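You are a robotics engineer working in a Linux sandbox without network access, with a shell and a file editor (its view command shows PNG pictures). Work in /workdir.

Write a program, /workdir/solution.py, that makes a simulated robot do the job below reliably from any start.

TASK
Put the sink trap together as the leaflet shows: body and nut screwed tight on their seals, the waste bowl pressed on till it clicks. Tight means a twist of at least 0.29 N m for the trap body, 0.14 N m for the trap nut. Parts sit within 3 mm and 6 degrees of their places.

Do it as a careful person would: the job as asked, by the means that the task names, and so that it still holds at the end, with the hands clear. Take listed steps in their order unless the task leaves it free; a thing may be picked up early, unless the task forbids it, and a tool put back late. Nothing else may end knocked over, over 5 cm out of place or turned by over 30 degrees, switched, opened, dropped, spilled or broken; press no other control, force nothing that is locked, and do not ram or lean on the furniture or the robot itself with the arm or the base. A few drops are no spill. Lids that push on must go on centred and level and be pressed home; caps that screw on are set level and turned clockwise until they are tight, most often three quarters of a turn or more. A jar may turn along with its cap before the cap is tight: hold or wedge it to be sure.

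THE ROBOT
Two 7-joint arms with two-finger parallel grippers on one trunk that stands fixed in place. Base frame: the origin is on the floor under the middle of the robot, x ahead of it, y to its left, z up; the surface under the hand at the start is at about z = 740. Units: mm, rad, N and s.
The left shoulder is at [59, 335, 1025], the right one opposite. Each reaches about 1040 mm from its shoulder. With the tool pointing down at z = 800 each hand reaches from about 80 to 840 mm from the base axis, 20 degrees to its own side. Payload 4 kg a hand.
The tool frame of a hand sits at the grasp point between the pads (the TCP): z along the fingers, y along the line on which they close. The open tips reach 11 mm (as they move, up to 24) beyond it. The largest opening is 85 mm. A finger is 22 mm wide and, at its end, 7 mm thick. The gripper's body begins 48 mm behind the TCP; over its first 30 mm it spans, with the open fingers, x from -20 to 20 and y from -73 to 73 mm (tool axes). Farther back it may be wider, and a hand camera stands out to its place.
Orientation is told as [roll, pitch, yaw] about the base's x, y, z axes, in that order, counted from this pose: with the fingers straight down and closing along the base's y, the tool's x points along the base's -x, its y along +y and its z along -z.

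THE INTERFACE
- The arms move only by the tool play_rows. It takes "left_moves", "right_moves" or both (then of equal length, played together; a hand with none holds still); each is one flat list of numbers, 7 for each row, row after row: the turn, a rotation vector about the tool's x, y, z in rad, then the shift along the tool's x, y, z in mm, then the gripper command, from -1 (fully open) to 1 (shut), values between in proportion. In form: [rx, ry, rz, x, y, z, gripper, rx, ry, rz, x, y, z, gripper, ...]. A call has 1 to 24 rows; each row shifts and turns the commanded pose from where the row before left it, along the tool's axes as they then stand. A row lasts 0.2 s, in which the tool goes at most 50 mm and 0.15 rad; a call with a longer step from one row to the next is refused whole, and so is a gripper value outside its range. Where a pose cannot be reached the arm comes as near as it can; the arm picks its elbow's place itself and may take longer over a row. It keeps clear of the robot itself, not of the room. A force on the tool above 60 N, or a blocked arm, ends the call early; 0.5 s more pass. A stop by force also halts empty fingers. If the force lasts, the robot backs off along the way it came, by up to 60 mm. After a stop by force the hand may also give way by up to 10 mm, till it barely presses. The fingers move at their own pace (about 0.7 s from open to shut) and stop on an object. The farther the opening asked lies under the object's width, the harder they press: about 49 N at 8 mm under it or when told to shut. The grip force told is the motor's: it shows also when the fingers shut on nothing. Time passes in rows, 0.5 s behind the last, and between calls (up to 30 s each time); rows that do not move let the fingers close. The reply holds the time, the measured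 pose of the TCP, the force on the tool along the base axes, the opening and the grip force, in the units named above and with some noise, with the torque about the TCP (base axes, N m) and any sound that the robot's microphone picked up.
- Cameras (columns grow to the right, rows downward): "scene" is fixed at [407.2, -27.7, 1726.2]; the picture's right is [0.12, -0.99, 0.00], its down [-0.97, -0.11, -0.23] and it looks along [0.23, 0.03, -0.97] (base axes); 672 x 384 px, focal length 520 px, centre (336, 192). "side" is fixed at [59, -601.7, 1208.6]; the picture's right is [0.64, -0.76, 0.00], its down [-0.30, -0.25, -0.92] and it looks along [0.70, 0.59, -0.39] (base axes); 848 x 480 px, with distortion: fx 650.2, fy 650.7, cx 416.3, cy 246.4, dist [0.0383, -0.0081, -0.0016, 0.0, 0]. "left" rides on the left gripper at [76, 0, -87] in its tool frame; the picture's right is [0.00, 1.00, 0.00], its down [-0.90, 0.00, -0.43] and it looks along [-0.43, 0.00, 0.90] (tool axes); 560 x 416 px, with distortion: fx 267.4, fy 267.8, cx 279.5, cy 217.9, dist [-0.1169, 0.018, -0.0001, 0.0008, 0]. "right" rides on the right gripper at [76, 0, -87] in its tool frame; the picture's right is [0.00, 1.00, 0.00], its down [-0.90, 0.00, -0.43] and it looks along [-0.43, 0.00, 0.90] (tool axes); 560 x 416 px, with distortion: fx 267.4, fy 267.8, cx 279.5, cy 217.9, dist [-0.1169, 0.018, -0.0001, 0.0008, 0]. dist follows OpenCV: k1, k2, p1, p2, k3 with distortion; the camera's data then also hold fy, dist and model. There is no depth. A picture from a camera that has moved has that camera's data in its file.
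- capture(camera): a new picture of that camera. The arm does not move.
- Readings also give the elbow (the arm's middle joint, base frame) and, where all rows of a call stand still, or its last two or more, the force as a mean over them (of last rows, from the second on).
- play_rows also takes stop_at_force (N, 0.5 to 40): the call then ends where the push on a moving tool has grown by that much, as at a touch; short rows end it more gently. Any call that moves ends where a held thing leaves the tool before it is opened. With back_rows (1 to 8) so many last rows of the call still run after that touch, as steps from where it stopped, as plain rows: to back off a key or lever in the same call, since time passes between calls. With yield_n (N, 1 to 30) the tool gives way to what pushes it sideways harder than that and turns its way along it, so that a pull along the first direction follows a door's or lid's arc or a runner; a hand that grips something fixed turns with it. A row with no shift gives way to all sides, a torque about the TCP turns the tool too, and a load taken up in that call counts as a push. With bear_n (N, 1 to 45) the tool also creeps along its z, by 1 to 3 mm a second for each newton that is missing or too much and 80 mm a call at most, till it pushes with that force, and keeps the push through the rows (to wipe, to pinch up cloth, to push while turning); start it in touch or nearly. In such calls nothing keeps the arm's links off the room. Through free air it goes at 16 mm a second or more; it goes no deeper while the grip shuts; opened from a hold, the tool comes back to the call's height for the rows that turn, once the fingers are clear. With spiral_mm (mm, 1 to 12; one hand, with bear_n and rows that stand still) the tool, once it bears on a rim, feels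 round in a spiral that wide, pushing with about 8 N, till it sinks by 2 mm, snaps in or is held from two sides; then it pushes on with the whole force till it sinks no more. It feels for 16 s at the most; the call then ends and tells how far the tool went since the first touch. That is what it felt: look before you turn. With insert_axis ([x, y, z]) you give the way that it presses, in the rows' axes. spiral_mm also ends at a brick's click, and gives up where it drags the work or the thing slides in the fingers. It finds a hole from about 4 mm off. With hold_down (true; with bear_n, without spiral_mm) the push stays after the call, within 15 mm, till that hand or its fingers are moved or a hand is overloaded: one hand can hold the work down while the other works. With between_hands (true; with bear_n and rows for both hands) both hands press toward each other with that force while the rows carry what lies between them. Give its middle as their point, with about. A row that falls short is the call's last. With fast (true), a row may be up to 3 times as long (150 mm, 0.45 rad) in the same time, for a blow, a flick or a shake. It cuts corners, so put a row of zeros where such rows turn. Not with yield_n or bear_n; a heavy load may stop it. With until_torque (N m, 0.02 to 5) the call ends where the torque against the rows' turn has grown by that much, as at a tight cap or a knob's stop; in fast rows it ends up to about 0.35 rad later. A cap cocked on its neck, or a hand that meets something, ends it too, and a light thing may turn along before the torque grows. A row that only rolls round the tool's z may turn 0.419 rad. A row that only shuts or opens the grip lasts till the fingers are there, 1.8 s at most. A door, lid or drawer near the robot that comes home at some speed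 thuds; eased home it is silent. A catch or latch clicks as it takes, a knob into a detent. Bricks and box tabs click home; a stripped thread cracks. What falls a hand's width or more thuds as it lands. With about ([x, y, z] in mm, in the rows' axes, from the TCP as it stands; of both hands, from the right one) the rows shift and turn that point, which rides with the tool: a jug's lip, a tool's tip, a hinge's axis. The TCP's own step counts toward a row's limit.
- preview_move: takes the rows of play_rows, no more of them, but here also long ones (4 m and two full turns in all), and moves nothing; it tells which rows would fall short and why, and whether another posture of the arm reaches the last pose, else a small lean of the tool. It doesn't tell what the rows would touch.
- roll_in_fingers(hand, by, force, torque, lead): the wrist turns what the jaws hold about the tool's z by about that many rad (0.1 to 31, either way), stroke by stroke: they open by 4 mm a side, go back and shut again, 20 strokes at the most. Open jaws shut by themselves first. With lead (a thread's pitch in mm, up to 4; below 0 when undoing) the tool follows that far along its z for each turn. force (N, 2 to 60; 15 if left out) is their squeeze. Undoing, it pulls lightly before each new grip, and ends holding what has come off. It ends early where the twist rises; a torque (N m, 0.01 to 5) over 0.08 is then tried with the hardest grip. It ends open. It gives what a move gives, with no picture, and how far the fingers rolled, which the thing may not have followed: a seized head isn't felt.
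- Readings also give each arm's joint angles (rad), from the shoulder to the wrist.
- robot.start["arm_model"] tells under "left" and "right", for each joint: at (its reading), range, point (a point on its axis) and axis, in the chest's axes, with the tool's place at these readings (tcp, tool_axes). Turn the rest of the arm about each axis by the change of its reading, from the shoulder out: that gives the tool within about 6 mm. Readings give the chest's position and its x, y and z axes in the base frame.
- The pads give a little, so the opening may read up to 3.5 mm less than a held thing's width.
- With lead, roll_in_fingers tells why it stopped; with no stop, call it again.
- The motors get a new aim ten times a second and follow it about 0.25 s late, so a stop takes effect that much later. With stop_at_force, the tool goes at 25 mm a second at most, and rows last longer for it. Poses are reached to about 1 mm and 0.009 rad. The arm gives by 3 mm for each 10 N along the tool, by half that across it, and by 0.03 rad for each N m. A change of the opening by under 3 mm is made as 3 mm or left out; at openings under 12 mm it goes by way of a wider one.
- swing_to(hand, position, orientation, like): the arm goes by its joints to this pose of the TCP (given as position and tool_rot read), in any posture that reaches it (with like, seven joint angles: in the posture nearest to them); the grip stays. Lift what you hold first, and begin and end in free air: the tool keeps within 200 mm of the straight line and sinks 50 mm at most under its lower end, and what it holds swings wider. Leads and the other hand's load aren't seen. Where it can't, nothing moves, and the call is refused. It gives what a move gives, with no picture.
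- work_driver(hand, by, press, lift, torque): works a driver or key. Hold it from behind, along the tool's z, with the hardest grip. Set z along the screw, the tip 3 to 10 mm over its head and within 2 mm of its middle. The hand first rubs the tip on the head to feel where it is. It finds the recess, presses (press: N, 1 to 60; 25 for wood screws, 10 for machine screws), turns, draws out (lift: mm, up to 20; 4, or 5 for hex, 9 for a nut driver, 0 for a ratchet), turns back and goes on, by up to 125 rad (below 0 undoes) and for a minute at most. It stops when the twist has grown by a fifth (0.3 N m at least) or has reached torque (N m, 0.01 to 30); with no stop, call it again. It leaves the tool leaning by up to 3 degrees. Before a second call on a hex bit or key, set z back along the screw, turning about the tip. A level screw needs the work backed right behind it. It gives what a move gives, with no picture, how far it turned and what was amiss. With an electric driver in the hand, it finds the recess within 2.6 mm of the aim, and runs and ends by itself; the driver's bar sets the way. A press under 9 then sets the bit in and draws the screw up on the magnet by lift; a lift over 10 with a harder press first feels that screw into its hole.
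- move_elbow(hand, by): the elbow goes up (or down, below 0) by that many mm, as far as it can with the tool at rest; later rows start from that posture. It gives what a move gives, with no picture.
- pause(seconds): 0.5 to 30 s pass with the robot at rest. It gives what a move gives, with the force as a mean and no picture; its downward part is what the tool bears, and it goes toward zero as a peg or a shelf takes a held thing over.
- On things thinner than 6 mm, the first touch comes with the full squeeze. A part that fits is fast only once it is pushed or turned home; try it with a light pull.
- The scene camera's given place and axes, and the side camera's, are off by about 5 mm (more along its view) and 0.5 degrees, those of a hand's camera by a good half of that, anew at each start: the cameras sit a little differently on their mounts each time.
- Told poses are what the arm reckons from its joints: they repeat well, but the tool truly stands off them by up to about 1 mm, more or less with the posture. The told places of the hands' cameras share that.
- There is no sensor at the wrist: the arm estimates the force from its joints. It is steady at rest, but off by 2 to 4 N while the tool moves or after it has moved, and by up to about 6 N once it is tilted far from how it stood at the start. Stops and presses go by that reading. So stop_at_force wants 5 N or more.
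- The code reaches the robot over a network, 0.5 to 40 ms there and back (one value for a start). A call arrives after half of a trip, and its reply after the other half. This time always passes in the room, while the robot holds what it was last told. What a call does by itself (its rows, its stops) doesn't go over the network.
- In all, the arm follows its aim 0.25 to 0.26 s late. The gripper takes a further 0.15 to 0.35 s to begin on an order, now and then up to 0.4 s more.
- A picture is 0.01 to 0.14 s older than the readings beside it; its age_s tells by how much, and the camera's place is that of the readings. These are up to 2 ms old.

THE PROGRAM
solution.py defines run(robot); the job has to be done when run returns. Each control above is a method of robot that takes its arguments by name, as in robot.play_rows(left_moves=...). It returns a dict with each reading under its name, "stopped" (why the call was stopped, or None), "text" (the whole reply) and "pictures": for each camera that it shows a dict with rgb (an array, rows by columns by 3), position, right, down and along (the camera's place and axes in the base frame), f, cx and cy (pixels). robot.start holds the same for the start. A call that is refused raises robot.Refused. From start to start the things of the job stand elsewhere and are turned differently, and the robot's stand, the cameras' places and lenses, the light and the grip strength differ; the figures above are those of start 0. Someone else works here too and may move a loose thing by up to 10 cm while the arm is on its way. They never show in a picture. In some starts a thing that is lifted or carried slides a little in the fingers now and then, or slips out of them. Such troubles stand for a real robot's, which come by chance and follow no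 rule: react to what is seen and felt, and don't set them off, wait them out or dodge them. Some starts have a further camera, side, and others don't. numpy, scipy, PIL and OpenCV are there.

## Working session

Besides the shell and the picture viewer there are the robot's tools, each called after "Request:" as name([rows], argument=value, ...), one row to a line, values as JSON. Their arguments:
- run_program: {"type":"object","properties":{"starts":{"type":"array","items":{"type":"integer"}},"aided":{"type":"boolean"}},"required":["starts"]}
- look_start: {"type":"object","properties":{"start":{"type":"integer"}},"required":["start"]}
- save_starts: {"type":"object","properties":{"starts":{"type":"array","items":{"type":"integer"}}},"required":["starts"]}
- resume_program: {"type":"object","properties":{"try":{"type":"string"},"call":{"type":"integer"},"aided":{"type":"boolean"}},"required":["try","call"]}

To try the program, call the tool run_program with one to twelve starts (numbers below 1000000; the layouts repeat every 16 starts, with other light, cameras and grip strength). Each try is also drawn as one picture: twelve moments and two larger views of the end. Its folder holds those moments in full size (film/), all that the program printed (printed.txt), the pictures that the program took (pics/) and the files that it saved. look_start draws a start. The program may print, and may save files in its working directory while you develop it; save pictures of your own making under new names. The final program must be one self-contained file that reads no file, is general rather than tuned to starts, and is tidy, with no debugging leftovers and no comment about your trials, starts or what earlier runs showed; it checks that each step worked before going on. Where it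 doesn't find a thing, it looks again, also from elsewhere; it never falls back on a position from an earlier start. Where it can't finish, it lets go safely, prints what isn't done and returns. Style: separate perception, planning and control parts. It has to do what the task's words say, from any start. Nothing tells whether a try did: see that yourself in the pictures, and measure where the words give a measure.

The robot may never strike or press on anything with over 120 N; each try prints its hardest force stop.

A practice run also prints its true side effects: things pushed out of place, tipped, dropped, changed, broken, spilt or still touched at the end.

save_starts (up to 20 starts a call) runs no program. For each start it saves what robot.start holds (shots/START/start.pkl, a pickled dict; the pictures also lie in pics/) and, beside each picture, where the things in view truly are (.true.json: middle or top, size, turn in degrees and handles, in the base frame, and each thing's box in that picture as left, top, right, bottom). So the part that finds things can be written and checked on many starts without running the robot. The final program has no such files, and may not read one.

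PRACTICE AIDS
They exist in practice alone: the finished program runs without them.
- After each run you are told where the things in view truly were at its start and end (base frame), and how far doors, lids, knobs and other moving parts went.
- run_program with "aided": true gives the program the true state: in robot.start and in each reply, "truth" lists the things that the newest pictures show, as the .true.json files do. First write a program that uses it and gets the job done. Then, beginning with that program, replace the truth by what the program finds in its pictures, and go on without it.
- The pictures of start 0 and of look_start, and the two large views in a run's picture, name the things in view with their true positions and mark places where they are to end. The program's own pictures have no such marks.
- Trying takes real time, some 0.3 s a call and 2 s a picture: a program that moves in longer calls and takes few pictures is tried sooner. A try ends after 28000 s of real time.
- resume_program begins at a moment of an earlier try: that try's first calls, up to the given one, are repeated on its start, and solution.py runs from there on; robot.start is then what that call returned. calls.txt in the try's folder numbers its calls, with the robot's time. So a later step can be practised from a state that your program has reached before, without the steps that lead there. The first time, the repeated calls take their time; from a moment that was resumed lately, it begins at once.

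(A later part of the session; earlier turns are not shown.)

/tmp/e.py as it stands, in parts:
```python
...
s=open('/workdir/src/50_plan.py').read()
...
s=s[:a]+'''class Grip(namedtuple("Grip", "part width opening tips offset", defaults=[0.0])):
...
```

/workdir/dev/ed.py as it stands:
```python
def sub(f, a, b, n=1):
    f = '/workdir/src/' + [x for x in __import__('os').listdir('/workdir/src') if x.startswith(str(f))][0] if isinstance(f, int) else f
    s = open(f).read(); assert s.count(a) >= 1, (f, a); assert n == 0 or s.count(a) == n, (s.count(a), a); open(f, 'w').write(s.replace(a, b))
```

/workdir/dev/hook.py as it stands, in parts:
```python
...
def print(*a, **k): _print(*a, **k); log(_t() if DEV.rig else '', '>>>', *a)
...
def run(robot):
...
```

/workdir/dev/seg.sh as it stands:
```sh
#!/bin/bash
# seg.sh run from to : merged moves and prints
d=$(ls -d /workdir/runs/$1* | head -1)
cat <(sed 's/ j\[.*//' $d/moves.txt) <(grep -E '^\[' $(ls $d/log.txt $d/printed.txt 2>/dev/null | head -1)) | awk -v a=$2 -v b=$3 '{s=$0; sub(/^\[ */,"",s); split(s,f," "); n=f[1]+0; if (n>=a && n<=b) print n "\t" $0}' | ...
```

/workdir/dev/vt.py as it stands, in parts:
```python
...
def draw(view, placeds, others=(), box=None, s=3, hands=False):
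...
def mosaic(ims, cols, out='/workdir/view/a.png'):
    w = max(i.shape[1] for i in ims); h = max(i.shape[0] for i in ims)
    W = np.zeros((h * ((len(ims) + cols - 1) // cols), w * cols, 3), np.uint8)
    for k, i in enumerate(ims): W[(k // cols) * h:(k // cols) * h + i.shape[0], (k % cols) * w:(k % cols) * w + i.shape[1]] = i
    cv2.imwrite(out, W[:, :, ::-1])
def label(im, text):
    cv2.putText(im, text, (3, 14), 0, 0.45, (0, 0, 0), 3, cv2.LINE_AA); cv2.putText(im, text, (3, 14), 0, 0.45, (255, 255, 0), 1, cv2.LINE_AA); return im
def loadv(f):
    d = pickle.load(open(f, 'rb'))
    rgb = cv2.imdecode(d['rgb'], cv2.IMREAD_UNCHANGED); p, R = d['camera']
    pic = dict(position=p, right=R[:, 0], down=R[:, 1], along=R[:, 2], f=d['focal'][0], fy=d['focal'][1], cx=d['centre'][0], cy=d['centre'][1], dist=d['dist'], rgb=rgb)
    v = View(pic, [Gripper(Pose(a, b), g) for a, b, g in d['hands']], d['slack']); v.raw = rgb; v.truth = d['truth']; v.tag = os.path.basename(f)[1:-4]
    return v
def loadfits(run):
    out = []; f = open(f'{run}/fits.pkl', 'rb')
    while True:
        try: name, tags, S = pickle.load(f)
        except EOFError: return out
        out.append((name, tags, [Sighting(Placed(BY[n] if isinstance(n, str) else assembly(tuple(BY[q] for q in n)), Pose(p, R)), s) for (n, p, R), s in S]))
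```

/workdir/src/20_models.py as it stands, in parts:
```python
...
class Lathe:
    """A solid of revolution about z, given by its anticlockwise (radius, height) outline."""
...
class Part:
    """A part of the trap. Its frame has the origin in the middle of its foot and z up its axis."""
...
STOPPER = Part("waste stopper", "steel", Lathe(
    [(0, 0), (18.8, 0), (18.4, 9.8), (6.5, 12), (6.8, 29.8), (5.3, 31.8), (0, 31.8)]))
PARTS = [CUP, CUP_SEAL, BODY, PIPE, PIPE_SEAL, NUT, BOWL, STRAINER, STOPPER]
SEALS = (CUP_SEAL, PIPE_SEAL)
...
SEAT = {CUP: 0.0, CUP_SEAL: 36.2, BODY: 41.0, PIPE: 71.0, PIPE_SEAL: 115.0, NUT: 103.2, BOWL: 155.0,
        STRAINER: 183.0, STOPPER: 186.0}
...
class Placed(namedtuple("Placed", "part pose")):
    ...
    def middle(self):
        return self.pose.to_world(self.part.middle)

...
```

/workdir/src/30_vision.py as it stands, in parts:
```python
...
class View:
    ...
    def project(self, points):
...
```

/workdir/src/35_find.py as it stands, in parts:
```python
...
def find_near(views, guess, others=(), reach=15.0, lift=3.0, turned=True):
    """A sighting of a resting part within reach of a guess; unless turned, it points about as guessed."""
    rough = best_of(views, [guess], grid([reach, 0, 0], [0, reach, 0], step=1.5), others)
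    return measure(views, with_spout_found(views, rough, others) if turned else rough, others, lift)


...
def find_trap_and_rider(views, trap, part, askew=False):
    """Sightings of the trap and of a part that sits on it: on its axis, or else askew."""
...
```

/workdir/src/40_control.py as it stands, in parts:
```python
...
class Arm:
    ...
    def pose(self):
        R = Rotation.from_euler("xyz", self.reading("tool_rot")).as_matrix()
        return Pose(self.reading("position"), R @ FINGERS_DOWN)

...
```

```bash
cd /workdir; sed -i 's#d=$(ls -d /workdir/runs/$1\* | head -1)#d=$(ls -d /workdir/runs/$1 /workdir/runs/$1* 2>/dev/null | head -1)#' dev/seg.sh; dev/seg.sh 038_start1 84 150 200
```

```text
[ 85  115.9]   _and_load 084l,085r 0.2s: trap 0.75 [419.4  -0.3 739.9] tilt0.0 err[-0.6 -0.3 -0.1] tt0 || seal 0.75 [419.   -0.5 798.4] tilt0.1 err[-1.   0.4 -0.3] tt0
[ 86  117.7] play l n5 {saf: 5.0} [418.5, 26.0, 817.9] [-0.006, -0.003, 0.0] F[-0.4, 0.5, 2.2] T0.2 g5.6  
[ 87  118.8] play l n1  [418.5, 26.0, 817.8] [-0.006, -0.002, 0.0] F[-0.3, 0.1, 1.9] T0.23 g17.9  
[ 88  120.1] play l n4  [418.2, 25.6, 842.2] [-0.006, -0.003, 0.0] F[0.0, -0.4, -2.4] T-0.03 g17.9  
[ 90  120.1]   and_rider 089l,090r 0.3s: trap 0.76 [419.7  -0.4 739.9] tilt0.0 err[-0.3 -0.4 -0.1] tt0 || seal 0.75 [419.6  -0.7 791.5] tilt1.4 err[-0.5  0.3 -0.1] tt1
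[ 91  121.8] play l n1  [418.2, 25.5, 841.9] [-0.006, -0.003, 0.0] F[0.0, -0.4, -2.4] T-0.04 g50.7  
[ 92  123.1] play l n4  [420.3, -0.4, 821.1] [0.002, 0.004, 0.002] F[-1.2, 1.5, 1.6] T0.14 g50.7  
[ 93  123.8] play l n1  [419.8, -0.4, 822.3] [0.002, 0.004, 0.002] F[-1.2, 1.4, 1.0] T0.16 g50.7  
[ 94  126.0] play l n11 {saf: 12.0} [420.0, -1.3, 815.9] [0.002, 0.004, 0.002] F[-0.9, -0.5, 1.4] T0.14 g50.7 stopped in row 9 TOUCH
[ 95  129.6] play l n15 {'bear_n': 12.0} [419.6, -1.3, 815.2] [-0.002, 0.0, 0.002] F[-1.7, 0.7, 11.9] T0.14 g51.5  
[ 96  130.5] play l n2  [419.6, 0.1, 815.9] [0.005, -0.002, 0.002] F[0.2, 0.0, 1.5] T0.16 g51.2  
[ 97  131.4] play l n2  [419.5, -2.0, 820.3] [0.0, 0.004, 0.002] F[1.2, 0.8, -2.7] T-0.1 g50.7  
[ 98  132.5] play l n1  [419.5, -2.0, 820.3] [0.0, 0.004, 0.002] F[1.2, 0.9, -2.7] T-0.1 g62.7  
[ 99  133.5] play l n2  [419.7, -1.2, 834.1] [0.0, 0.004, 0.002] F[0.1, -0.1, -3.8] T-0.08 g62.7  
[101  133.5]   and_rider 100l,101r 0.3s: trap 0.79 [418.9   0.6 739.7] tilt0.0 err[-1.1  0.6 -0.3] tt0 || seal 0.74 [419.    0.  789.8] tilt0.2 err[-1.   0.  -0.8] tt0
[102  134.7] play l n1  [419.8, -1.2, 834.5] [0.0, 0.004, 0.002] F[0.2, -0.1, -3.7] T-0.09 g50.7  
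[103  135.8] play l n3  [418.1, 0.7, 819.1] [-0.007, -0.002, -0.007] F[1.7, 0.6, 0.2] T0.13 g50.7  
[104  136.5] play l n1  [418.4, 0.6, 820.4] [-0.007, -0.002, -0.007] F[1.7, 1.1, -0.8] T0.09 g50.7  
[105  137.3] play l n1  [419.7, 0.6, 819.2] [0.005, -0.002, 0.004] F[-0.3, -0.5, -0.9] T0.19 g50.7  
[106  138.0] play l n1  [419.5, 0.6, 820.8] [0.005, -0.002, 0.002] F[-0.2, 0.1, -1.0] T0.08 g50.7  
[107  138.7] play l n1  [418.9, -0.2, 819.6] [-0.002, 0.003, 0.002] F[1.2, 0.2, 0.0] T0.13 g50.7  
[108  139.4] play l n1  [418.7, 1.3, 820.8] [-0.002, 0.003, 0.002] F[0.6, -1.7, -1.0] T0.1 g50.7  
[109  140.2] play l n1  [418.7, 0.1, 819.1] [0.0, 0.003, 0.002] F[0.3, -0.4, 0.6] T0.06 g50.7  
[110  142.1] play l n10 {saf: 12.0} [418.9, -0.3, 814.8] [-0.001, 0.0, 0.002] F[-1.8, -0.1, -0.5] T0.16 g50.7 stopped in row 7 TOUCH
[111  145.6] play l n15 {'bear_n': 12.0} [419.0, -0.4, 813.5] [-0.005, -0.003, 0.002] F[-2.6, 0.1, 11.7] T0.14 g51.5  
[112  146.6] play l n2  [418.8, 0.3, 814.0] [-0.005, -0.003, 0.002] F[-0.7, -0.6, 3.2] T0.05 g51.2  
[113  147.5] play l n2  [419.3, 0.2, 818.4] [-0.005, -0.003, 0.002] F[-1.3, -1.0, -1.5] T-0.04 g50.7  
[114  148.6] play l n1  [419.3, 0.2, 818.4] [0.002, 0.004, 0.002] F[-2.3, -0.1, -0.8] T-0.06 g62.7  
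[115  149.5] play l n2  [419.2, -0.1, 834.6] [0.0, 0.002, 0.002] F[-0.6, -2.1, -0.9] T-0.03 g62.7  
[117  149.5]   and_rider 116l,117r 0.2s: trap 0.81 [418.8   0.9 739.7] tilt0.0 err[-1.2 -0.1 -0.3] tt0 || seal 0.77 [419.2  -0.2 788.4] tilt0.5 err[-0.8 -0.2 -0.2] tt1
[118  151.0] play l n1  [419.2, -0.1, 834.3] [0.002, 0.004, 0.002] F[-0.6, -2.2, -0.9] T-0.03 g50.7  
[119  152.1] play l n3  [418.9, 1.1, 818.6] [-0.003, -0.003, -0.007] F[-0.8, 0.6, 0.3] T0.03 g50.7  
[120  154.1] play l n9 {saf: 12.0} [419.2, 0.4, 813.5] [-0.005, -0.001, -0.007] F[-1.9, 0.7, 1.3] T0.12 g50.7 stopped in row 7 TOUCH
[121  157.6] play l n15 {'bear_n': 12.0} [419.1, -0.4, 813.0] [-0.007, -0.007, -0.005] F[-2.4, 1.3, 11.8] T0.08 g52.1  
[122  158.5] play l n2  [418.9, 0.0, 813.3] [-0.009, -0.005, -0.005] F[-1.5, -0.2, 2.6] T0.12 g51.2  
[123  159.5] play l n2  [418.9, 0.3, 818.4] [0.003, -0.003, -0.005] F[-0.6, -0.1, -1.9] T-0.06 g50.7  
[124  160.6] play l n1  [418.8, 0.3, 818.4] [0.003, -0.003, -0.005] F[-0.4, -0.4, -2.0] T-0.07 g62.7  
[125  161.5] play l n2  [419.2, 0.5, 833.9] [0.003, -0.005, -0.005] F[-0.1, 0.0, -2.2] T-0.07 g62.7  
[127  161.5]   and_rider 126l,127r 0.3s: trap 0.82 [418.1   1.3 739.9] tilt0.0 err[-0.9  0.3 -0.1] tt0 || seal 0.77 [418.5   0.  788.2] tilt0.3 err[-0.5  0.  -0.4] tt1
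[128  162.9] play l n1  [419.1, 0.4, 833.7] [0.003, -0.003, -0.005] F[0.0, 0.0, -2.2] T-0.06 g50.7  
[129  164.1] play l n3  [417.8, 0.6, 819.0] [0.003, -0.003, 0.002] F[0.7, 0.5, 0.1] T0.26 g50.7  
[130  164.8] play l n1  [417.6, 0.7, 820.4] [0.003, -0.003, 0.004] F[0.4, 0.5, -0.7] T0.15 g50.7  
[131  165.5] play l n1  [417.7, 2.2, 819.1] [-0.004, 0.002, 0.003] F[-0.7, -0.6, -1.0] T0.15 g50.7  
[132  166.2] play l n1  [418.2, 1.3, 819.8] [-0.003, 0.002, -0.005] F[-1.1, 0.7, -1.9] T0.02 g50.7  
[133  168.1] play l n9 {saf: 12.0} [418.4, 0.2, 813.7] [-0.005, 0.002, -0.005] F[-0.8, 1.7, 3.5] T0.11 g51.2 stopped in row 7 TOUCH
[134  171.7] play l n15 {'bear_n': 12.0} [418.4, -0.0, 812.9] [-0.007, -0.002, -0.005] F[-0.9, 1.9, 11.5] T0.07 g51.5  
[135  172.6] play l n2  [418.7, 1.3, 813.5] [-0.009, -0.002, -0.005] F[-1.1, -1.0, 1.5] T-0.01 g51.2  
[136  173.5] play l n2  [417.9, -0.9, 819.1] [-0.002, 0.005, -0.005] F[0.9, 0.8, -2.2] T0.1 g50.7  
[137  174.6] play l n1  [418.0, -0.6, 819.0] [0.005, -0.002, -0.005] F[1.2, 1.1, -1.2] T0.01 g62.7  
[138  175.6] play l n2  [418.1, -0.2, 834.1] [0.005, -0.002, -0.005] F[2.0, 0.6, -2.3] T-0.06 g62.7  
[140  175.6]   and_rider 139l,140r 0.3s: trap 0.83 [418.7   1.7 739.9] tilt0.0 err[-0.3 -0.3 -0.1] tt0 || seal 0.77 [419.2   0.5 788.2] tilt0.4 err[-0.8  0.5 -0.5] tt1
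[141  177.0] play l n1  [418.0, -0.4, 834.1] [0.005, -0.002, -0.005] F[2.0, 0.6, -2.3] T-0.05 g50.7  
[142  178.1] play l n3  [418.1, 2.3, 818.8] [0.0, 0.005, 0.003] F[-0.4, -0.1, 0.2] T0.11 g50.7  
[143  178.8] play l n1  [419.0, 1.3, 820.1] [-0.002, 0.003, 0.003] F[-0.2, 0.1, -0.1] T0.1 g50.7  
[144  179.6] play l n1  [418.9, 1.4, 818.9] [-0.002, 0.003, 0.003] F[0.0, 0.8, 1.2] T0.21 g50.7  
[145  181.7] play l n9 {saf: 12.0} [419.2, 0.7, 813.1] [-0.004, -0.003, 0.002] F[-1.5, 1.6, 0.4] T0.16 g51.2 stopped in row 8 TOUCH
[146  185.2] play l n15 {'bear_n': 12.0} [419.8, 0.4, 811.1] [-0.004, -0.009, 0.002] F[-2.1, 2.7, 12.7] T0.15 g52.1  
[147  186.3] play l n2  [419.1, 1.4, 811.9] [-0.005, -0.005, 0.003] F[-0.1, 0.5, 2.2] T0.13 g51.2 stopped in row 2 the held thing left the tool;  
[148  187.2] play l n2  [420.3, 0.3, 817.8] [-0.003, -0.003, 0.003] F[0.4, 1.1, -2.0] T-0.08 g50.7  
[149  188.5] play l n1  [420.4, 0.6, 816.6] [-0.003, -0.003, 0.003] F[1.1, 1.0, -1.0] T-0.02 g62.7  
[150  189.5] play l n2  [420.0, 0.9, 833.7] [-0.003, -0.005, 0.003] F[-0.8, 1.1, -1.7] T-0.08 g62.7  
[150  189.5] TROUBLE the cup seal does not go down to its seat
```

```bash
cd /workdir; for s in 0 9 2 4 10 12; do echo "--- $s"; grep -E "stopper" runs/038_start$s/printed.txt | grep -v search | head -12 | cut -c1-210; done; cat /tmp/a.py 2>/dev/null | head -30
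```

```text
--- 0
[481  778.4] ===== fit_stopper
[483  782.8]   find_near 483r 0.0s: stopper 0.68 [ 596.9 -330.8  742.5] tilt0.0 err[-0.1  1.2 -1.6] tt0
[487  789.1]   find_near 487r 0.0s: stopper 0.68 [ 597.4 -330.8  743.2] tilt0.0 err[ 0.4  1.2 -0.9] tt0
[493  795.1]   d_in_hand 493r 0.1s: stopper 0.48 [ 606.1 -330.2  754.8] tilt4.7 err[ 7.7 -0.1 -8.4] tt0
[497  802.1]   _and_load 496r,497l 1.0s: trap 0.60 [417.9   1.2 740. ] tilt0.0 sp-93 err[-0.1  1.2 -0. ] tt0 || stopper 0.37 [421.5   1.8 946.4] tilt4.1 err[ 10.6   0.8 -16.7] tt5
[501  804.8]   _and_load 500r,501l 1.0s: trap 0.60 [417.9   0.8 740. ] tilt0.0 sp-94 err[-0.1  0.8 -0. ] tt0 || stopper 0.35 [419.6   1.2 939.6] tilt0.2 err[ 13.5   0.2 -19.5] tt1
[501  804.8] TROUBLE the waste stopper does not sit in the fingers as it should
fit stopper: the waste stopper does not sit in the fingers as it should
[508  819.0] ===== fit_stopper
[510  819.9]   find_near 510r 0.1s: stopper 0.72 [ 372.4 -137.7  740.2] tilt0.0 err[-0.6  1.3  0.1] tt0
[514  825.6]   find_near 514r 0.0s: stopper 0.72 [ 373.1 -137.9  739.1] tilt0.0 err[ 0.1  1.1 -1. ] tt0
[520  831.6]   d_in_hand 520r 0.1s: stopper 0.53 [ 375.5 -137.8  757.7] tilt0.1 err[ 2.5  0.2 -4.4] tt1
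--- 9
[519  828.1] ===== fit_stopper
[521  831.4]   find_near 521r 0.0s: stopper 0.63 [ 529.1 -197.7  743.7] tilt0.0 err[ 0.1 -0.7 -0.4] tt0
[525  837.3]   find_near 525r 0.0s: stopper 0.58 [ 529.7 -197.6  744.1] tilt0.0 err[ 0.7 -0.6  0. ] tt0
[532  844.2]   d_in_hand 532r 0.0s: stopper 0.55 [ 532.6 -197.6  756.5] tilt0.5 err[ 2.6  0.3 -5.6] tt0
[535  849.5]   _and_load 534r,535l 1.1s: trap 0.57 [421.    2.2 740. ] tilt0.0 sp-83 err[0.  0.2 0. ] tt0 || stopper 0.28 [426.4   2.4 947. ] tilt0.1 err[  9.4   0.4 -13.1] tt0
[535  849.5] TROUBLE the waste stopper does not sit in the fingers as it should
fit stopper: the waste stopper does not sit in the fingers as it should
[542  864.0] ===== fit_stopper
[544  864.8]   find_near 544r 0.0s: stopper 0.69 [ 383.  -139.6  741.5] tilt0.0 err[-0.  -0.6  1.4] tt0
[548  870.3]   find_near 548r 0.0s: stopper 0.63 [ 383.7 -139.2  740. ] tilt0.0 err[ 0.7 -0.2 -0.1] tt0
[554  876.1]   d_in_hand 554r 0.0s: stopper 0.56 [ 385.5 -139.1  759.9] tilt0.4 err[ 1.4 -0.1 -3.2] tt0
[557  880.6]   _and_load 556r,557l 1.1s: trap 0.56 [421.5   2.2 740.1] tilt0.0 sp-81 err[0.5 0.2 0.1] tt0 || stopper 0.65 [419.2   2.1 957.3] tilt0.2 err[0.2 0.1 0.2] tt0
--- 2
[580  889.7] ===== fit_stopper
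[582  893.9]   find_near 582r 0.0s: stopper 0.67 [ 601.8 -301.7  743.8] tilt0.0 err[-0.2 -0.7 -0.3] tt0
[586  900.2]   find_near 586r 0.0s: stopper 0.63 [ 602.5 -301.8  743.1] tilt0.0 err[ 0.5 -0.8 -1. ] tt0
[593  907.3]   d_in_hand 593r 0.0s: stopper 0.60 [ 603.8 -302.3  761.3] tilt0.3 err[ 0.8 -0.2 -0.8] tt1
[597  913.9]   _and_load 596r,597l 1.1s: trap 0.56 [421.8  -1.9 739.9] tilt0.0 sp-88 err[-0.2 -0.9 -0.1] tt0 || stopper 0.67 [420.1  -1.9 956.4] tilt0.3 err[ 0.2 -0.9  0.3] tt1
[600  916.2]   _and_load 599r,600l 1.1s: trap 0.57 [421.9  -1.7 739.9] tilt0.0 sp-88 err[-0.1 -0.7 -0.1] tt0 || stopper 0.67 [422.1  -1.9 944.1] tilt0.5 err[-0. -1. -0.] tt1
[607  926.2]   and_rider 606r,607l 1.1s: trap 0.52 [421.9  -1.2 739.8] tilt0.0 sp-88 err[ 0.9 -0.2 -0.2] tt0 || stopper 0.51 [421.7  -0.7 928.1] tilt0.7 err[-0.3 -0.9  2. ] tt0
[607  926.2] TROUBLE the waste stopper is not in its place
fit stopper: the waste stopper is not in its place
[609  929.5] ===== fit_stopper
[612  930.5]   and_rider 611r,612l 1.3s: trap 0.54 [422.1  -1.2 739.8] tilt0.0 sp-89 err[ 1.1 -0.2 -0.2] tt0 || stopper 0.54 [421.9  -0.3 927.6] tilt2.3 err[-0.5 -0.8  1.5] tt0
[614  930.5]   and_rider 613r,614l 1.1s: trap 0.54 [422.2  -1.  739.8] tilt0.0 sp-89 err[ 1.2 -0.  -0.2] tt0 || stopper 0.48 [422.2  -0.9 926.4] tilt0.3 err[ 0.2 -1.   0.3] tt0
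--- 4
[514  831.1] ===== fit_stopper
[516  835.2]   find_near 516r 0.0s: stopper 0.67 [ 588.9 -268.4  743.3] tilt0.0 err[-0.1 -1.4 -0.8] tt0
[520  841.4]   find_near 520r 0.0s: stopper 0.67 [ 588.4 -267.7  743.5] tilt0.0 err[-0.6 -0.7 -0.6] tt0
[527  848.2]   d_in_hand 527r 0.1s: stopper 0.53 [ 590.3 -268.8  760.7] tilt0.2 err[ 1.3 -0.7 -1.4] tt0
[531  854.6]   _and_load 530r,531l 1.1s: trap 0.59 [420.4  -2.  740. ] tilt0.0 sp-88 err[-0.6 -2.   0. ] tt0 || stopper 0.68 [420.2  -2.6 955.5] tilt0.3 err[ 0.2 -0.7  0.4] tt0
[534  856.9]   _and_load 533r,534l 1.0s: trap 0.60 [420.6  -2.1 740. ] tilt0.0 sp-88 err[-0.4 -2.1  0. ] tt0 || stopper 0.66 [421.1  -2.3 944.4] tilt0.4 err[ 0.  -1.3  0.3] tt0
[541  866.5]   and_rider 540r,541l 1.0s: trap 0.59 [420.3  -2.1 740. ] tilt0.0 sp-88 err[ 0.3 -1.1 -0. ] tt0 || stopper 0.46 [420.3  -2.2 928.8] tilt0.4 err[-0.8 -2.1  2.7] tt1
[541  866.5] TROUBLE the waste stopper is not in its place
fit stopper: the waste stopper is not in its place
[543  869.7] ===== fit_stopper
[546  870.6]   and_rider 545r,546l 1.2s: trap 0.60 [420.1  -2.5 739.9] tilt0.0 sp-88 err[ 0.1 -1.5 -0.1] tt0 || stopper 0.57 [422.1  -0.1 926.6] tilt6.3 err[ 0.4 -1.7  0.4] tt1
[553  882.9]   d_in_hand 553r 0.1s: stopper 0.41 [426.1   9.2 954.8] tilt24.2 err[1.5 3.3 2.3] tt1
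--- 10
[605  908.7] ===== fit_stopper
[607  912.9]   find_near 607r 0.0s: stopper 0.68 [ 596.9 -302.7  743.3] tilt0.0 err[-0.1  1.3 -0.8] tt0
[611  919.1]   find_near 611r 0.0s: stopper 0.66 [ 597.3 -302.9  744. ] tilt0.0 err[ 0.3  1.1 -0.1] tt0
[617  925.0]   d_in_hand 617r 0.1s: stopper 0.58 [ 597.9 -302.6  760.6] tilt0.2 err[ 1.   0.5 -1.5] tt0
[621  931.7]   _and_load 620r,621l 1.1s: trap 0.59 [418.4   4.6 739.9] tilt0.0 sp-99 err[-0.6  0.6 -0.1] tt0 || stopper 0.71 [418.1   5.4 955.9] tilt0.3 err[ 0.2  0.4 -0.2] tt0
[625  934.6]   _and_load 624r,625l 1.0s: trap 0.60 [418.6   4.9 740. ] tilt0.0 sp-99 err[-0.4  0.9  0. ] tt0 || stopper 0.62 [418.8   4.8 944.8] tilt0.4 err[-0.3  0.8 -0.3] tt1
[632  944.8]   and_rider 631r,632l 1.0s: trap 0.58 [418.2   4.9 740. ] tilt0.0 sp-99 err[-0.8  0.9  0. ] tt0 || stopper 0.51 [418.2   4.7 930.6] tilt0.2 err[-0.8 -0.4  4.5] tt1
[632  944.8] TROUBLE the waste stopper is not in its place
fit stopper: the waste stopper is not in its place
[634  948.0] ===== fit_stopper
[637  948.9]   and_rider 636r,637l 1.2s: trap 0.58 [418.1   4.8 739.9] tilt0.0 sp-98 err[-0.9  0.8 -0.1] tt0 || stopper 0.50 [420.1   6.7 925.1] tilt7.5 err[ 0.5 -0.3 -1.1] tt1
[644  960.9]   d_in_hand 644r 0.1s: stopper 0.43 [423.2  16.7 956.8] tilt25.5 err[1.2 5.1 1.2] tt0
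--- 12
[434  707.4] ===== fit_stopper
[436  711.3]   find_near 436r 0.0s: stopper 0.66 [ 579.1 -281.7  743.1] tilt0.0 err[ 0.1 -0.7 -1. ] tt0
[440  717.6]   find_near 440r 0.0s: stopper 0.66 [ 579.6 -281.3  743.3] tilt0.0 err[ 0.6 -0.3 -0.8] tt0
[448  725.1]   d_in_hand 448r 0.0s: stopper 0.57 [ 580.4 -281.1  760.3] tilt0.6 err[ 1.6 -0.2 -1.8] tt0
[452  731.5]   _and_load 451r,452l 1.0s: trap 0.58 [421.8  -0.6 740.1] tilt0.0 sp-82 err[-0.2 -0.6  0.1] tt0 || stopper 0.62 [419.8   0.5 955.3] tilt0.7 err[0.6 0.5 0.2] tt1
[455  733.7]   _and_load 454r,455l 1.0s: trap 0.58 [422.1  -0.3 740.1] tilt0.0 sp-82 err[ 0.1 -0.3  0.1] tt0 || stopper 0.59 [422.2  -0.7 943.9] tilt0.6 err[ 1.   0.3 -0.2] tt1
[462  743.6]   and_rider 461r,462l 1.1s: trap 0.58 [422.5  -0.3 740. ] tilt0.0 sp-83 err[ 0.5 -0.3 -0. ] tt0 || stopper 0.46 [422.6  -0.5 931. ] tilt0.2 err[ 0.6 -1.5  4.9] tt0
[462  743.6] TROUBLE the waste stopper is not in its place
fit stopper: the waste stopper is not in its place
[464  746.9] ===== fit_stopper
[467  747.6]   and_rider 466r,467l 1.3s: trap 0.58 [422.3  -0.3 739.9] tilt0.0 sp-83 err[ 0.3 -0.3 -0.1] tt0 || stopper 0.49 [423.4  -0.6 929.2] tilt0.9 err[ 1.2 -1.5  3.1] tt0
[474  755.7]   d_in_hand 474r 0.1s: stopper 0.41 [424.5  -0.3 955.7] tilt1.1 err[ 2.2 -0.4  6.6] tt0
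exec(open('/workdir/dev/vt.py').read())
ims=[]
def add(run,ns,r=(75,50)):
    F=loadfits('runs/'+run)
    for n in ns:
        v=loadv(f'runs/{run}/v{n}.pkl'); S=[S for _,t,S in F if n in t][-1]
        p=S[-1].placed
        uv=v.project(p.middle[None])[0]; rr=r[0] if n[-1]=='l' else r[1]
        box=(uv[0]-rr,uv[1]-rr,2*rr,2*rr)
        ims.append(label(draw(v,[p],[s.placed for s in S[:-1]],box=box,s=380/(2*rr)),run[-2:]+' '+n))
if __name__=='__main__':
    add('038_start7',['378l','379r']); add('038_start1',['341l','342r'])
    mosaic(ims,4)
```

```bash
cd /workdir; cp /tmp/a.py dev/cu.py; cat > /tmp/b.py <<'E'
exec(open('/workdir/dev/vt.py').read())
ims=[]
def add(run,n,rr,dr=True):
    F=loadfits('runs/'+run)
    v=loadv(f'runs/{run}/v{n}.pkl'); S=[S for _,t,S in F if n in t][-1]
    p=S[-1].placed
    uv=v.project(p.middle[None])[0]
    box=(uv[0]-rr,uv[1]-rr,2*rr,2*rr)
    ims.append(label(draw(v,[p] if dr else [],[s.placed for s in S[:-1]],box=box,s=380/(2*rr)),run[-2:]+' '+n))
for dr in (False,True):
    add('038_start10','621l',45,dr); add('038_start10','620r',70,dr); add('038_start10','632l',45,dr); add('038_start10','631r',50,dr)
mosaic(ims,4)
E
python3 /tmp/b.py
```

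```text
(no output)
```

View /workdir/view/a.png

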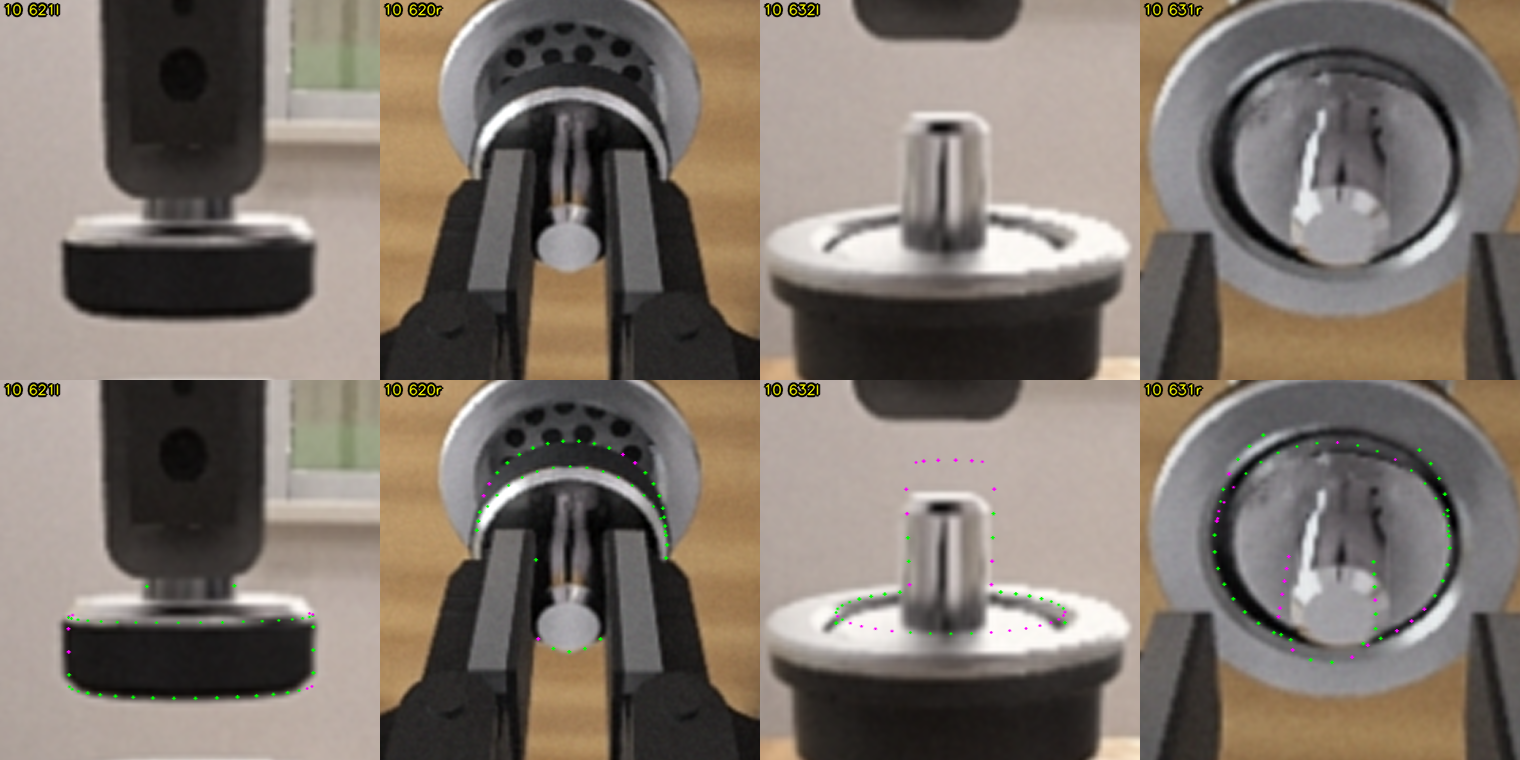

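```bash
cd /workdir; cp -r src dev/src_v2; python3 - <<'E'
exec(open('dev/ed.py').read())
sub(20,'''    [(0, 0), (18.8, 0), (18.4, 9.8), (6.5, 12), (6.8, 29.8), (5.3, 31.8), (0, 31.8)]))
''','''    [(0, 0), (18.4, 0), (19.3, 1.5), (19.3, 9.8), (17.4, 12), (6.9, 12), (6.9, 30), (5.4, 31.9), (0, 31.9)]))
KNOB = Part("stopper's knob", "steel", Lathe([(0, 12), (6.9, 12), (6.9, 30), (5.4, 31.9), (0, 31.9)]))
''')
E
cat > /tmp/c.py <<'E'
exec(open('/workdir/dev/vt.py').read())
SEAT[KNOB]=SEAT[STOPPER]
for s in (0,2,4,9,10,12):
    run=f'runs/038_start{s}'; F=loadfits(run); n=0
    for name,tags,S in F:
        if S and S[-1].placed.part is STOPPER and name!='search':
            V=[loadv(f'{run}/v{t}.pkl') for t in tags]; t=V[-1].truth['waste stopper']; c=np.array(t['centre'])
            if name=='find_near':
                r=find_near(V,S[-1].placed); print(s,name,f'{S[-1].score:.2f}->{r.score:.2f}',S[-1].placed.middle-c,r.placed.middle-c)
            if name=='find_trap_and_rider':
                for ask in (False,True):
                    tr,r=find_trap_and_rider(V,S[0].placed,KNOB,ask); print(s,name,ask,f'{S[-1].score:.2f}->{r.score:.2f}',S[-1].placed.middle-c,r.placed.middle-c,round(np.degrees(r.placed.pose.tilt),1),t['tilt'],c)
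E
python3 /tmp/c.py
```

```text
0 find_near 0.68->0.59 [-0.1   1.25 -1.52] [ 0.23  2.17 -3.27]
0 find_near 0.68->0.57 [ 0.41  1.18 -0.88] [ 0.94  1.18 -2.36]
0 find_near 0.72->0.58 [-0.65  1.31  0.14] [-0.33  1.1  -2.07]
0 find_near 0.72->0.61 [ 0.15  1.08 -0.95] [ 0.83  0.83 -2.96]
0 find_trap_and_rider False 0.47->0.37 [-1.07  0.16  5.19] [-1.16  0.74  0.6 ] 0.2 0 [419.   0. 942.]
0 find_trap_and_rider True 0.47->0.41 [-1.07  0.16  5.19] [ 0.82  0.22 -1.72] 5.9 0 [419.   0. 942.]
0 find_trap_and_rider False 0.47->0.31 [ 0.33  0.73 -0.08] [-1.24  0.48  0.51] 0.0 0 [419.   0. 942.]
0 find_trap_and_rider True 0.47->0.45 [ 0.33  0.73 -0.08] [ 0.52 -1.76 -1.51] 12.8 0 [419.   0. 942.]
0 find_near 0.58->0.69 [ 2.9  -0.81 -2.02] [ 2.12  0.38 -1.35]
0 find_near 0.42->0.60 [ 3.17  2.13 -3.  ] [ 2.96  0.82 -1.5 ]
2 find_near 0.67->0.57 [-0.18 -0.74 -0.21] [ 0.08 -0.34 -2.56]
2 find_near 0.63->0.52 [ 0.53 -0.81 -0.96] [ 1.12 -0.97 -2.54]
2 find_trap_and_rider False 0.51->0.40 [-0.26 -0.94  2.02] [-0.01 -1.32  0.63] 0.1 0 [422.   0. 942.]
2 find_trap_and_rider True 0.51->0.41 [-0.26 -0.94  2.02] [ 0.25 -1.04 -0.65] 2.8 0 [422.   0. 942.]
2 find_trap_and_rider False 0.54->0.43 [-0.5  -0.84  1.51] [ 0.12 -1.26 -0.12] 0.2 0 [422.   0. 942.]
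2 find_trap_and_rider True 0.54->0.48 [-0.5  -0.84  1.51] [ 0.36 -1.03 -1.16] 1.7 0 [422.   0. 942.]
2 find_trap_and_rider False 0.48->0.45 [ 0.16 -0.95  0.3 ] [ 0.22 -1.06  0.09] 0.1 0 [422.   0. 942.]
2 find_trap_and_rider True 0.48->0.46 [ 0.16 -0.95  0.3 ] [ 0.32 -0.85 -1.2 ] 3.8 0 [422.   0. 942.]
4 find_near 0.67->0.60 [-0.14 -1.38 -0.74] [ 0.42 -1.14 -3.83]
4 find_near 0.67->0.60 [-0.63 -0.74 -0.5 ] [ 0.02 -0.67 -2.42]
4 find_trap_and_rider False 0.46->0.51 [-0.78 -2.1   2.72] [-0.78 -1.7   1.38] 0.3 1 [421.   0. 942.]
4 find_trap_and_rider True 0.46->0.51 [-0.78 -2.1   2.72] [-0.77 -0.26  1.23] 5.2 1 [421.   0. 942.]
4 find_trap_and_rider False 0.57->0.46 [ 0.38 -1.7   0.49] [-0.87 -2.3   1.22] 0.2 1 [421.   0. 942.]
4 find_trap_and_rider True 0.57->0.50 [ 0.38 -1.7   0.49] [ 0.79 -2.47  1.32] 3.5 1 [421.   0. 942.]
4 find_near 0.60->0.62 [ 2.73 -0.41 -1.78] [ 2.83 -2.42 -1.08]
4 find_near 0.57->0.52 [ 3.97 -0.5  -5.66] [ 5.41 -2.72 -5.08]
4 find_near 0.62->0.64 [ 2.12 -0.72 -2.19] [ 1.59 -2.22 -0.9 ]
4 find_near 0.51->0.53 [ 3.36  1.39 -2.39] [ 5.04 -1.03 -2.42]
4 find_trap_and_rider False 0.34->0.29 [ 1.48 -1.94 -0.25] [ 1.68 -1.63  0.37] 0.0 21 [419.   0. 952.]
4 find_trap_and_rider True 0.34->0.39 [ 1.48 -1.94 -0.25] [-5.97 -9.61 -1.43] 6.1 21 [419.   0. 952.]
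9 find_near 0.63->0.53 [ 0.09 -0.7  -0.32] [-0.01 -0.24 -2.44]
9 find_near 0.58->0.53 [ 0.73 -0.63  0.08] [ 1.53 -1.09 -1.96]
9 find_near 0.69->0.65 [-0.05 -0.64  1.42] [ 0.3  -1.2  -0.06]
9 find_near 0.63->0.55 [ 0.73 -0.22 -0.04] [ 1.51 -0.42 -2.45]
9 find_trap_and_rider False 0.49->0.33 [-0.53 -2.1   5.73] [-0.92 -1.64  1.22] 0.1 0 [422.   4. 942.]
9 find_trap_and_rider True 0.49->0.47 [-0.53 -2.1   5.73] [  0.27 -10.45  -1.1 ] 12.3 0 [422.   4. 942.]
9 find_trap_and_rider False 0.53->0.30 [ 0.56 -1.83  3.39] [-0.94 -1.74  1.15] 0.1 0 [422.   4. 942.]
9 find_trap_and_rider True 0.53->0.45 [ 0.56 -1.83  3.39] [  0.02 -10.37  -0.39] 11.0 0 [422.   4. 942.]
9 find_trap_and_rider False 0.45->0.41 [-1.07 -1.16  5.9 ] [-1.54 -1.39  0.91] 0.0 0 [421.   3. 942.]
9 find_trap_and_rider True 0.45->0.48 [-1.07 -1.16  5.9 ] [-0.02  0.53  1.2 ] 1.4 0 [421.   3. 942.]
9 find_trap_and_rider False 0.52->0.30 [-0.93 -1.73  5.65] [-0.67 -1.15  1.01] 0.1 0 [421.   3. 942.]
9 find_trap_and_rider True 0.52->0.50 [-0.93 -1.73  5.65] [  0.15 -10.04  -0.93] 2.1 0 [421.   3. 942.]
9 find_trap_and_rider False 0.47->0.34 [-0.15 -1.63  5.57] [-0.05 -1.53  1.06] 0.2 0 [420.   3. 942.]
9 find_trap_and_rider True 0.47->0.47 [-0.15 -1.63  5.57] [  0.02 -10.52  -0.97] 3.6 0 [420.   3. 942.]
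10 find_near 0.68->0.58 [-0.13  1.32 -0.78] [ 0.32  1.6  -3.55]
10 find_near 0.66->0.58 [ 0.31  1.11 -0.06] [ 0.98  0.97 -1.93]
10 find_trap_and_rider False 0.51->0.42 [-0.82 -0.36  4.53] [-0.73 -0.28  0.23] 0.2 1 [419.   5. 942.]
10 find_trap_and_rider True 0.51->0.45 [-0.82 -0.36  4.53] [ 0.31  1.92 -1.02] 3.3 1 [419.   5. 942.]
10 find_trap_and_rider False 0.50->0.43 [ 0.51 -0.31 -1.07] [-0.85 -0.2   0.1 ] 0.1 1 [419.   5. 942.]
10 find_trap_and_rider True 0.50->0.50 [ 0.51 -0.31 -1.07] [-0.23 -8.41 -0.86] 18.4 1 [419.   5. 942.]
10 find_near 0.53->0.63 [ 4.48  0.23 -2.36] [ 3.53  0.95 -1.75]
10 find_near 0.50->0.51 [ 5.27  0.91 -4.84] [ 5.71 -0.93 -5.44]
10 find_near 0.51->0.62 [ 4.46 -0.   -2.43] [ 2.86  0.9  -0.81]
10 find_near 0.54->0.52 [ 4.02  0.41 -5.25] [ 5.7  -1.62 -5.79]
12 find_near 0.66->0.57 [ 0.1  -0.71 -1.  ] [ 0.06  0.31 -2.01]
12 find_near 0.66->0.54 [ 0.57 -0.27 -0.74] [ 1.26 -0.35 -2.39]
12 find_trap_and_rider False 0.46->0.30 [ 0.62 -1.53  4.91] [ 0.4  -1.16  0.63] 0.1 0 [422.   1. 942.]
12 find_trap_and_rider True 0.46->0.36 [ 0.62 -1.53  4.91] [-6.95 -9.65  1.72] 10.5 0 [422.   1. 942.]
12 find_trap_and_rider False 0.49->0.32 [ 1.18 -1.51  3.12] [ 0.25 -1.18  0.8 ] 0.0 0 [422.   1. 942.]
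12 find_trap_and_rider True 0.49->0.36 [ 1.18 -1.51  3.12] [ 0.47 -9.86 -0.38] 5.9 0 [422.   1. 942.]
12 find_near 0.61->0.59 [ 1.44 -0.11 -4.24] [ 2.16  0.1  -5.86]
12 find_near 0.60->0.53 [ 5.25  0.03 -3.37] [ 5.44 -1.43 -4.01]
12 find_near 0.67->0.63 [ 1.09  0.04 -2.96] [ 1.23  0.24 -4.54]
12 find_near 0.60->0.50 [ 5.09  0.41 -3.06] [ 5.3  -1.15 -3.81]
```

```bash
cd /workdir; python3 - <<'E'
exec(open('dev/ed.py').read())
sub(20,"[(0, 0), (18.4, 0), (19.3, 1.5), (19.3, 9.8), (17.4, 12), (6.9, 12), (6.9, 30), (5.4, 31.9), (0, 31.9)]))\nKNOB = Part(\"stopper's knob\", \"steel\", Lathe([(0, 12), (6.9, 12), (6.9, 30), (5.4, 31.9), (0, 31.9)]))\n","[(0, 0), (18.8, 0), (18.4, 9.8), (6.5, 12), (6.8, 29.8), (5.3, 31.8), (0, 31.8)]))\n")
E
for s in 0 1 2 3 4 6 7 8 9 10 11 12; do echo "--- $s"; grep -E "calibrate" runs/038_start$s/printed.txt | cut -c1-130; done; sed -n 1,40p runs/038_start7/printed.txt | grep -E "cup " | cut -c1-200;  sed -n 1,30p runs/038_start8/printed.txt | grep -E "cup " | cut -c1-200
```

```text
--- 0
[ 43   63.4]   calibrate [1.93, 0.87, -1.74] [-0.1, 0.01, -0.01] 0.74
[ 61   85.6]   calibrate [-1.64, 1.27, 0.81] [0.05, 0.13, -0.09] 0.76
--- 1
[ 44   64.4]   calibrate [0.07, -0.35, -1.79] [-0.19, 0.03, 0.11] 0.69
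[ 62   86.5]   calibrate [-0.83, 2.55, -4.16] [0.08, 0.06, -0.14] 0.71
--- 2
[ 43   63.2]   calibrate [2.1, 0.43, 2.76] [-0.1, -0.04, 0.03] 0.71
[ 61   85.6]   calibrate [2.46, 0.5, 0.92] [0.02, 0.18, 0.0] 0.7
--- 3
[ 43   63.2]   calibrate [0.55, -0.41, -1.64] [0.06, -0.06, -0.09] 0.65
[ 61   85.6]   calibrate [3.23, -0.24, -1.85] [-0.25, 0.11, 0.11] 0.69
--- 4
[ 45   70.2]   calibrate [0.55, -0.63, 1.66] [0.0, 0.07, 0.1] 0.74
[ 63   92.1]   calibrate [-0.61, -1.1, 1.33] [0.07, -0.04, -0.0] 0.7
--- 6
[ 43   77.0]   calibrate [-0.98, -2.19, -8.03] [-0.04, -0.16, -0.08] 0.65
[ 61   98.8]   calibrate [2.43, -1.29, -5.72] [-0.2, 0.02, 0.05] 0.68
--- 7
[ 43   63.3]   calibrate [1.91, -1.06, 3.38] [-0.02, 0.04, -0.06] 0.64
[ 61   85.3]   calibrate [-0.46, -0.06, 0.79] [-0.01, -0.03, 0.05] 0.06
[ 97  125.5]   calibrate [1.76, 1.34, 1.43] [0.16, 0.09, -0.09] 0.69
[115  148.5]   calibrate [2.21, -1.28, 3.37] [-0.06, 0.01, 0.03] 0.65
--- 8
[ 44   62.9]   calibrate [2.62, 2.94, -4.63] [-0.01, 0.23, -0.43] 0.26
[ 63   79.4]   calibrate [2.04, 4.82, -4.84] [-0.07, 0.19, -0.25] 0.28
[ 82   96.0]   calibrate [2.26, 3.45, -5.49] [-0.04, 0.2, -0.25] 0.26
[101  112.4]   calibrate [2.52, 3.15, -5.68] [-0.0, 0.2, -0.22] 0.28
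--- 9
[ 43   62.3]   calibrate [-1.99, 1.26, -3.97] [0.06, -0.01, -0.01] 0.68
[ 61   84.3]   calibrate [-0.01, -1.64, -1.28] [0.05, -0.01, -0.0] 0.03
[104  141.9]   calibrate [-1.86, 1.15, -3.96] [0.08, 0.0, 0.02] 0.68
[122  164.8]   calibrate [-3.16, 1.26, -3.13] [-0.2, 0.02, 0.19] 0.67
--- 10
[ 43   60.6]   calibrate [1.35, -0.42, -3.32] [0.03, 0.13, 0.02] 0.73
[ 61   82.1]   calibrate [2.5, -2.97, -0.29] [0.1, 0.04, 0.0] 0.71
--- 11
[ 43   63.0]   calibrate [-0.52, 2.49, -0.14] [-0.15, -0.22, 0.15] 0.7
[ 61   84.6]   calibrate [0.27, 2.13, -2.66] [-0.08, 0.05, -0.03] 0.72
--- 12
[ 43   63.0]   calibrate [-0.08, 0.6, -1.69] [-0.12, -0.03, 0.05] 0.74
[ 61   85.3]   calibrate [-0.94, -1.14, 2.61] [0.05, 0.09, 0.15] 0.67
[  9    9.0]   search 007l,009r 2.7s: cup 0.77 [542.   21.5 741.1] tilt0.0 err[-1.  -3.5  1.1] tt0 || cup 0.41 [ 823.6 -166.   740.5] tilt0.0 err[ 280.6 -191.     0.5] tt0
[ 14   29.1]   find_near 014l 0.1s: cup 0.73 [543.2  22.5 742.3] tilt0.0 err[ 0.2 -2.5  2.3] tt0
[ 16   30.0]   find_near 016l 0.1s: cup 0.72 [542.8  22.4 741.8] tilt0.0 err[-0.2 -2.6  1.8] tt0
[ 20   34.9]   find_near 020l 0.1s: cup 0.68 [543.1  22.4 742.2] tilt0.0 err[ 0.1 -2.6  2.2] tt0
[ 32   52.6]   find_near 032l 0.1s: cup 0.71 [419.3  -2.2 742.1] tilt0.0 err[ 0.3 -2.2  2.1] tt0
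[ 47   73.1]   find_near 047r 0.1s: cup 0.74 [417.8  -3.2 740.2] tilt0.0 err[-1.2 -3.2  0.2] tt0
[ 50   74.6]   find_near 050r 0.1s: cup 0.73 [417.6  -3.4 740.2] tilt0.0 err[-1.4 -3.4  0.2] tt0
[ 61   85.3] TROUBLE the cup did not stay put while the camera was checked against it
set out cup: the cup did not stay put while the camera was checked against it
[ 66   89.9]   find_near 066r 0.1s: cup 0.00 [414.4 -12.6 739.8] tilt0.0 err[-7.6 56.4 -0.2] tt0
[ 66   89.9]   search 066r 0.3s: cup 0.76 [420.7 -72.7 740.3] tilt0.0 err[-1.3 -3.7  0.3] tt0 || cup 0.05 [ 539.7 -216.6  739.9] tilt0.0 err[ 117.7 -147.6   -0.1] tt0
[ 68   91.6]   find_near 068r 0.1s: cup 0.70 [420.9 -72.8 740.7] tilt0.0 err[-1.1 -3.8  0.7] tt0
[ 70   92.5]   find_near 070r 0.1s: cup 0.72 [421.  -72.8 740.1] tilt0.0 err[-1.  -3.8  0.1] tt0
[ 74   97.5]   find_near 074r 0.1s: cup 0.65 [421.1 -72.9 740.8] tilt0.0 err[-0.9 -3.9  0.8] tt0
[ 86  113.5]   find_near 086r 0.1s: cup 0.74 [419.9  -2.5 740.3] tilt0.0 err[-1.1 -3.5  0.3] tt0
[101  136.3]   find_near 101l 0.1s: cup 0.72 [421.7   0.4 739.8] tilt0.0 err[ 0.7 -0.6 -0.2] tt0
[104  137.9]   find_near 104l 0.1s: cup 0.73 [421.4  -1.4 741.9] tilt0.0 err[ 0.4 -2.4  1.9] tt0
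[  9    9.3]   search 007l,009r 2.5s: cup 0.78 [627.2 -31.4 737.4] tilt0.0 err[-4.8 -3.4 -2.6] tt0 || cup 0.42 [ 818.5 -144.   739.9] tilt0.0 err[ 186.5 -116.    -0.1] tt0
[ 14   28.2]   find_near 014r 0.1s: cup 0.80 [628.5 -31.2 734.7] tilt0.0 err[-3.5 -3.2 -5.3] tt0
[ 16   29.1]   find_near 016r 0.1s: cup 0.81 [628.7 -31.  735.5] tilt0.0 err[-3.3 -3.  -4.5] tt0
[ 20   33.9]   find_near 020r 0.1s: cup 0.77 [628.8 -31.2 735.6] tilt0.0 err[-3.2 -3.2 -4.4] tt0
[ 33   52.6]   find_near 033r 0.1s: cup 0.80 [419.5  -3.2 735.4] tilt0.0 err[-2.5 -3.2 -4.6] tt0
[ 44   62.9] TROUBLE the cup did not stay put while the camera was checked against it
set out cup: the cup did not stay put while the camera was checked against it
[ 49   67.4]   find_near 049r 0.1s: cup 0.80 [419.1  -3.6 735.1] tilt0.0 err[-2.9 -3.6 -4.9] tt0
[ 52   69.0]   find_near 052r 0.1s: cup 0.80 [419.1  -3.5 735.3] tilt0.0 err[-2.9 -3.5 -4.7] tt0
[ 63   79.4] TROUBLE the cup did not stay put while the camera was checked against it
set out cup: the cup did not stay put while the camera was checked against it
[ 68   84.0]   find_near 068r 0.1s: cup 0.81 [418.3  -3.6 734.8] tilt0.0 err[-3.7 -3.6 -5.2] tt0
[ 71   85.5]   find_near 071r 0.1s: cup 0.81 [418.7  -3.7 735. ] tilt0.0 err[-3.3 -3.7 -5. ] tt0
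[ 82   96.0] TROUBLE the cup did not stay put while the camera was checked against it
set out cup: the cup did not stay put while the camera was checked against it
```

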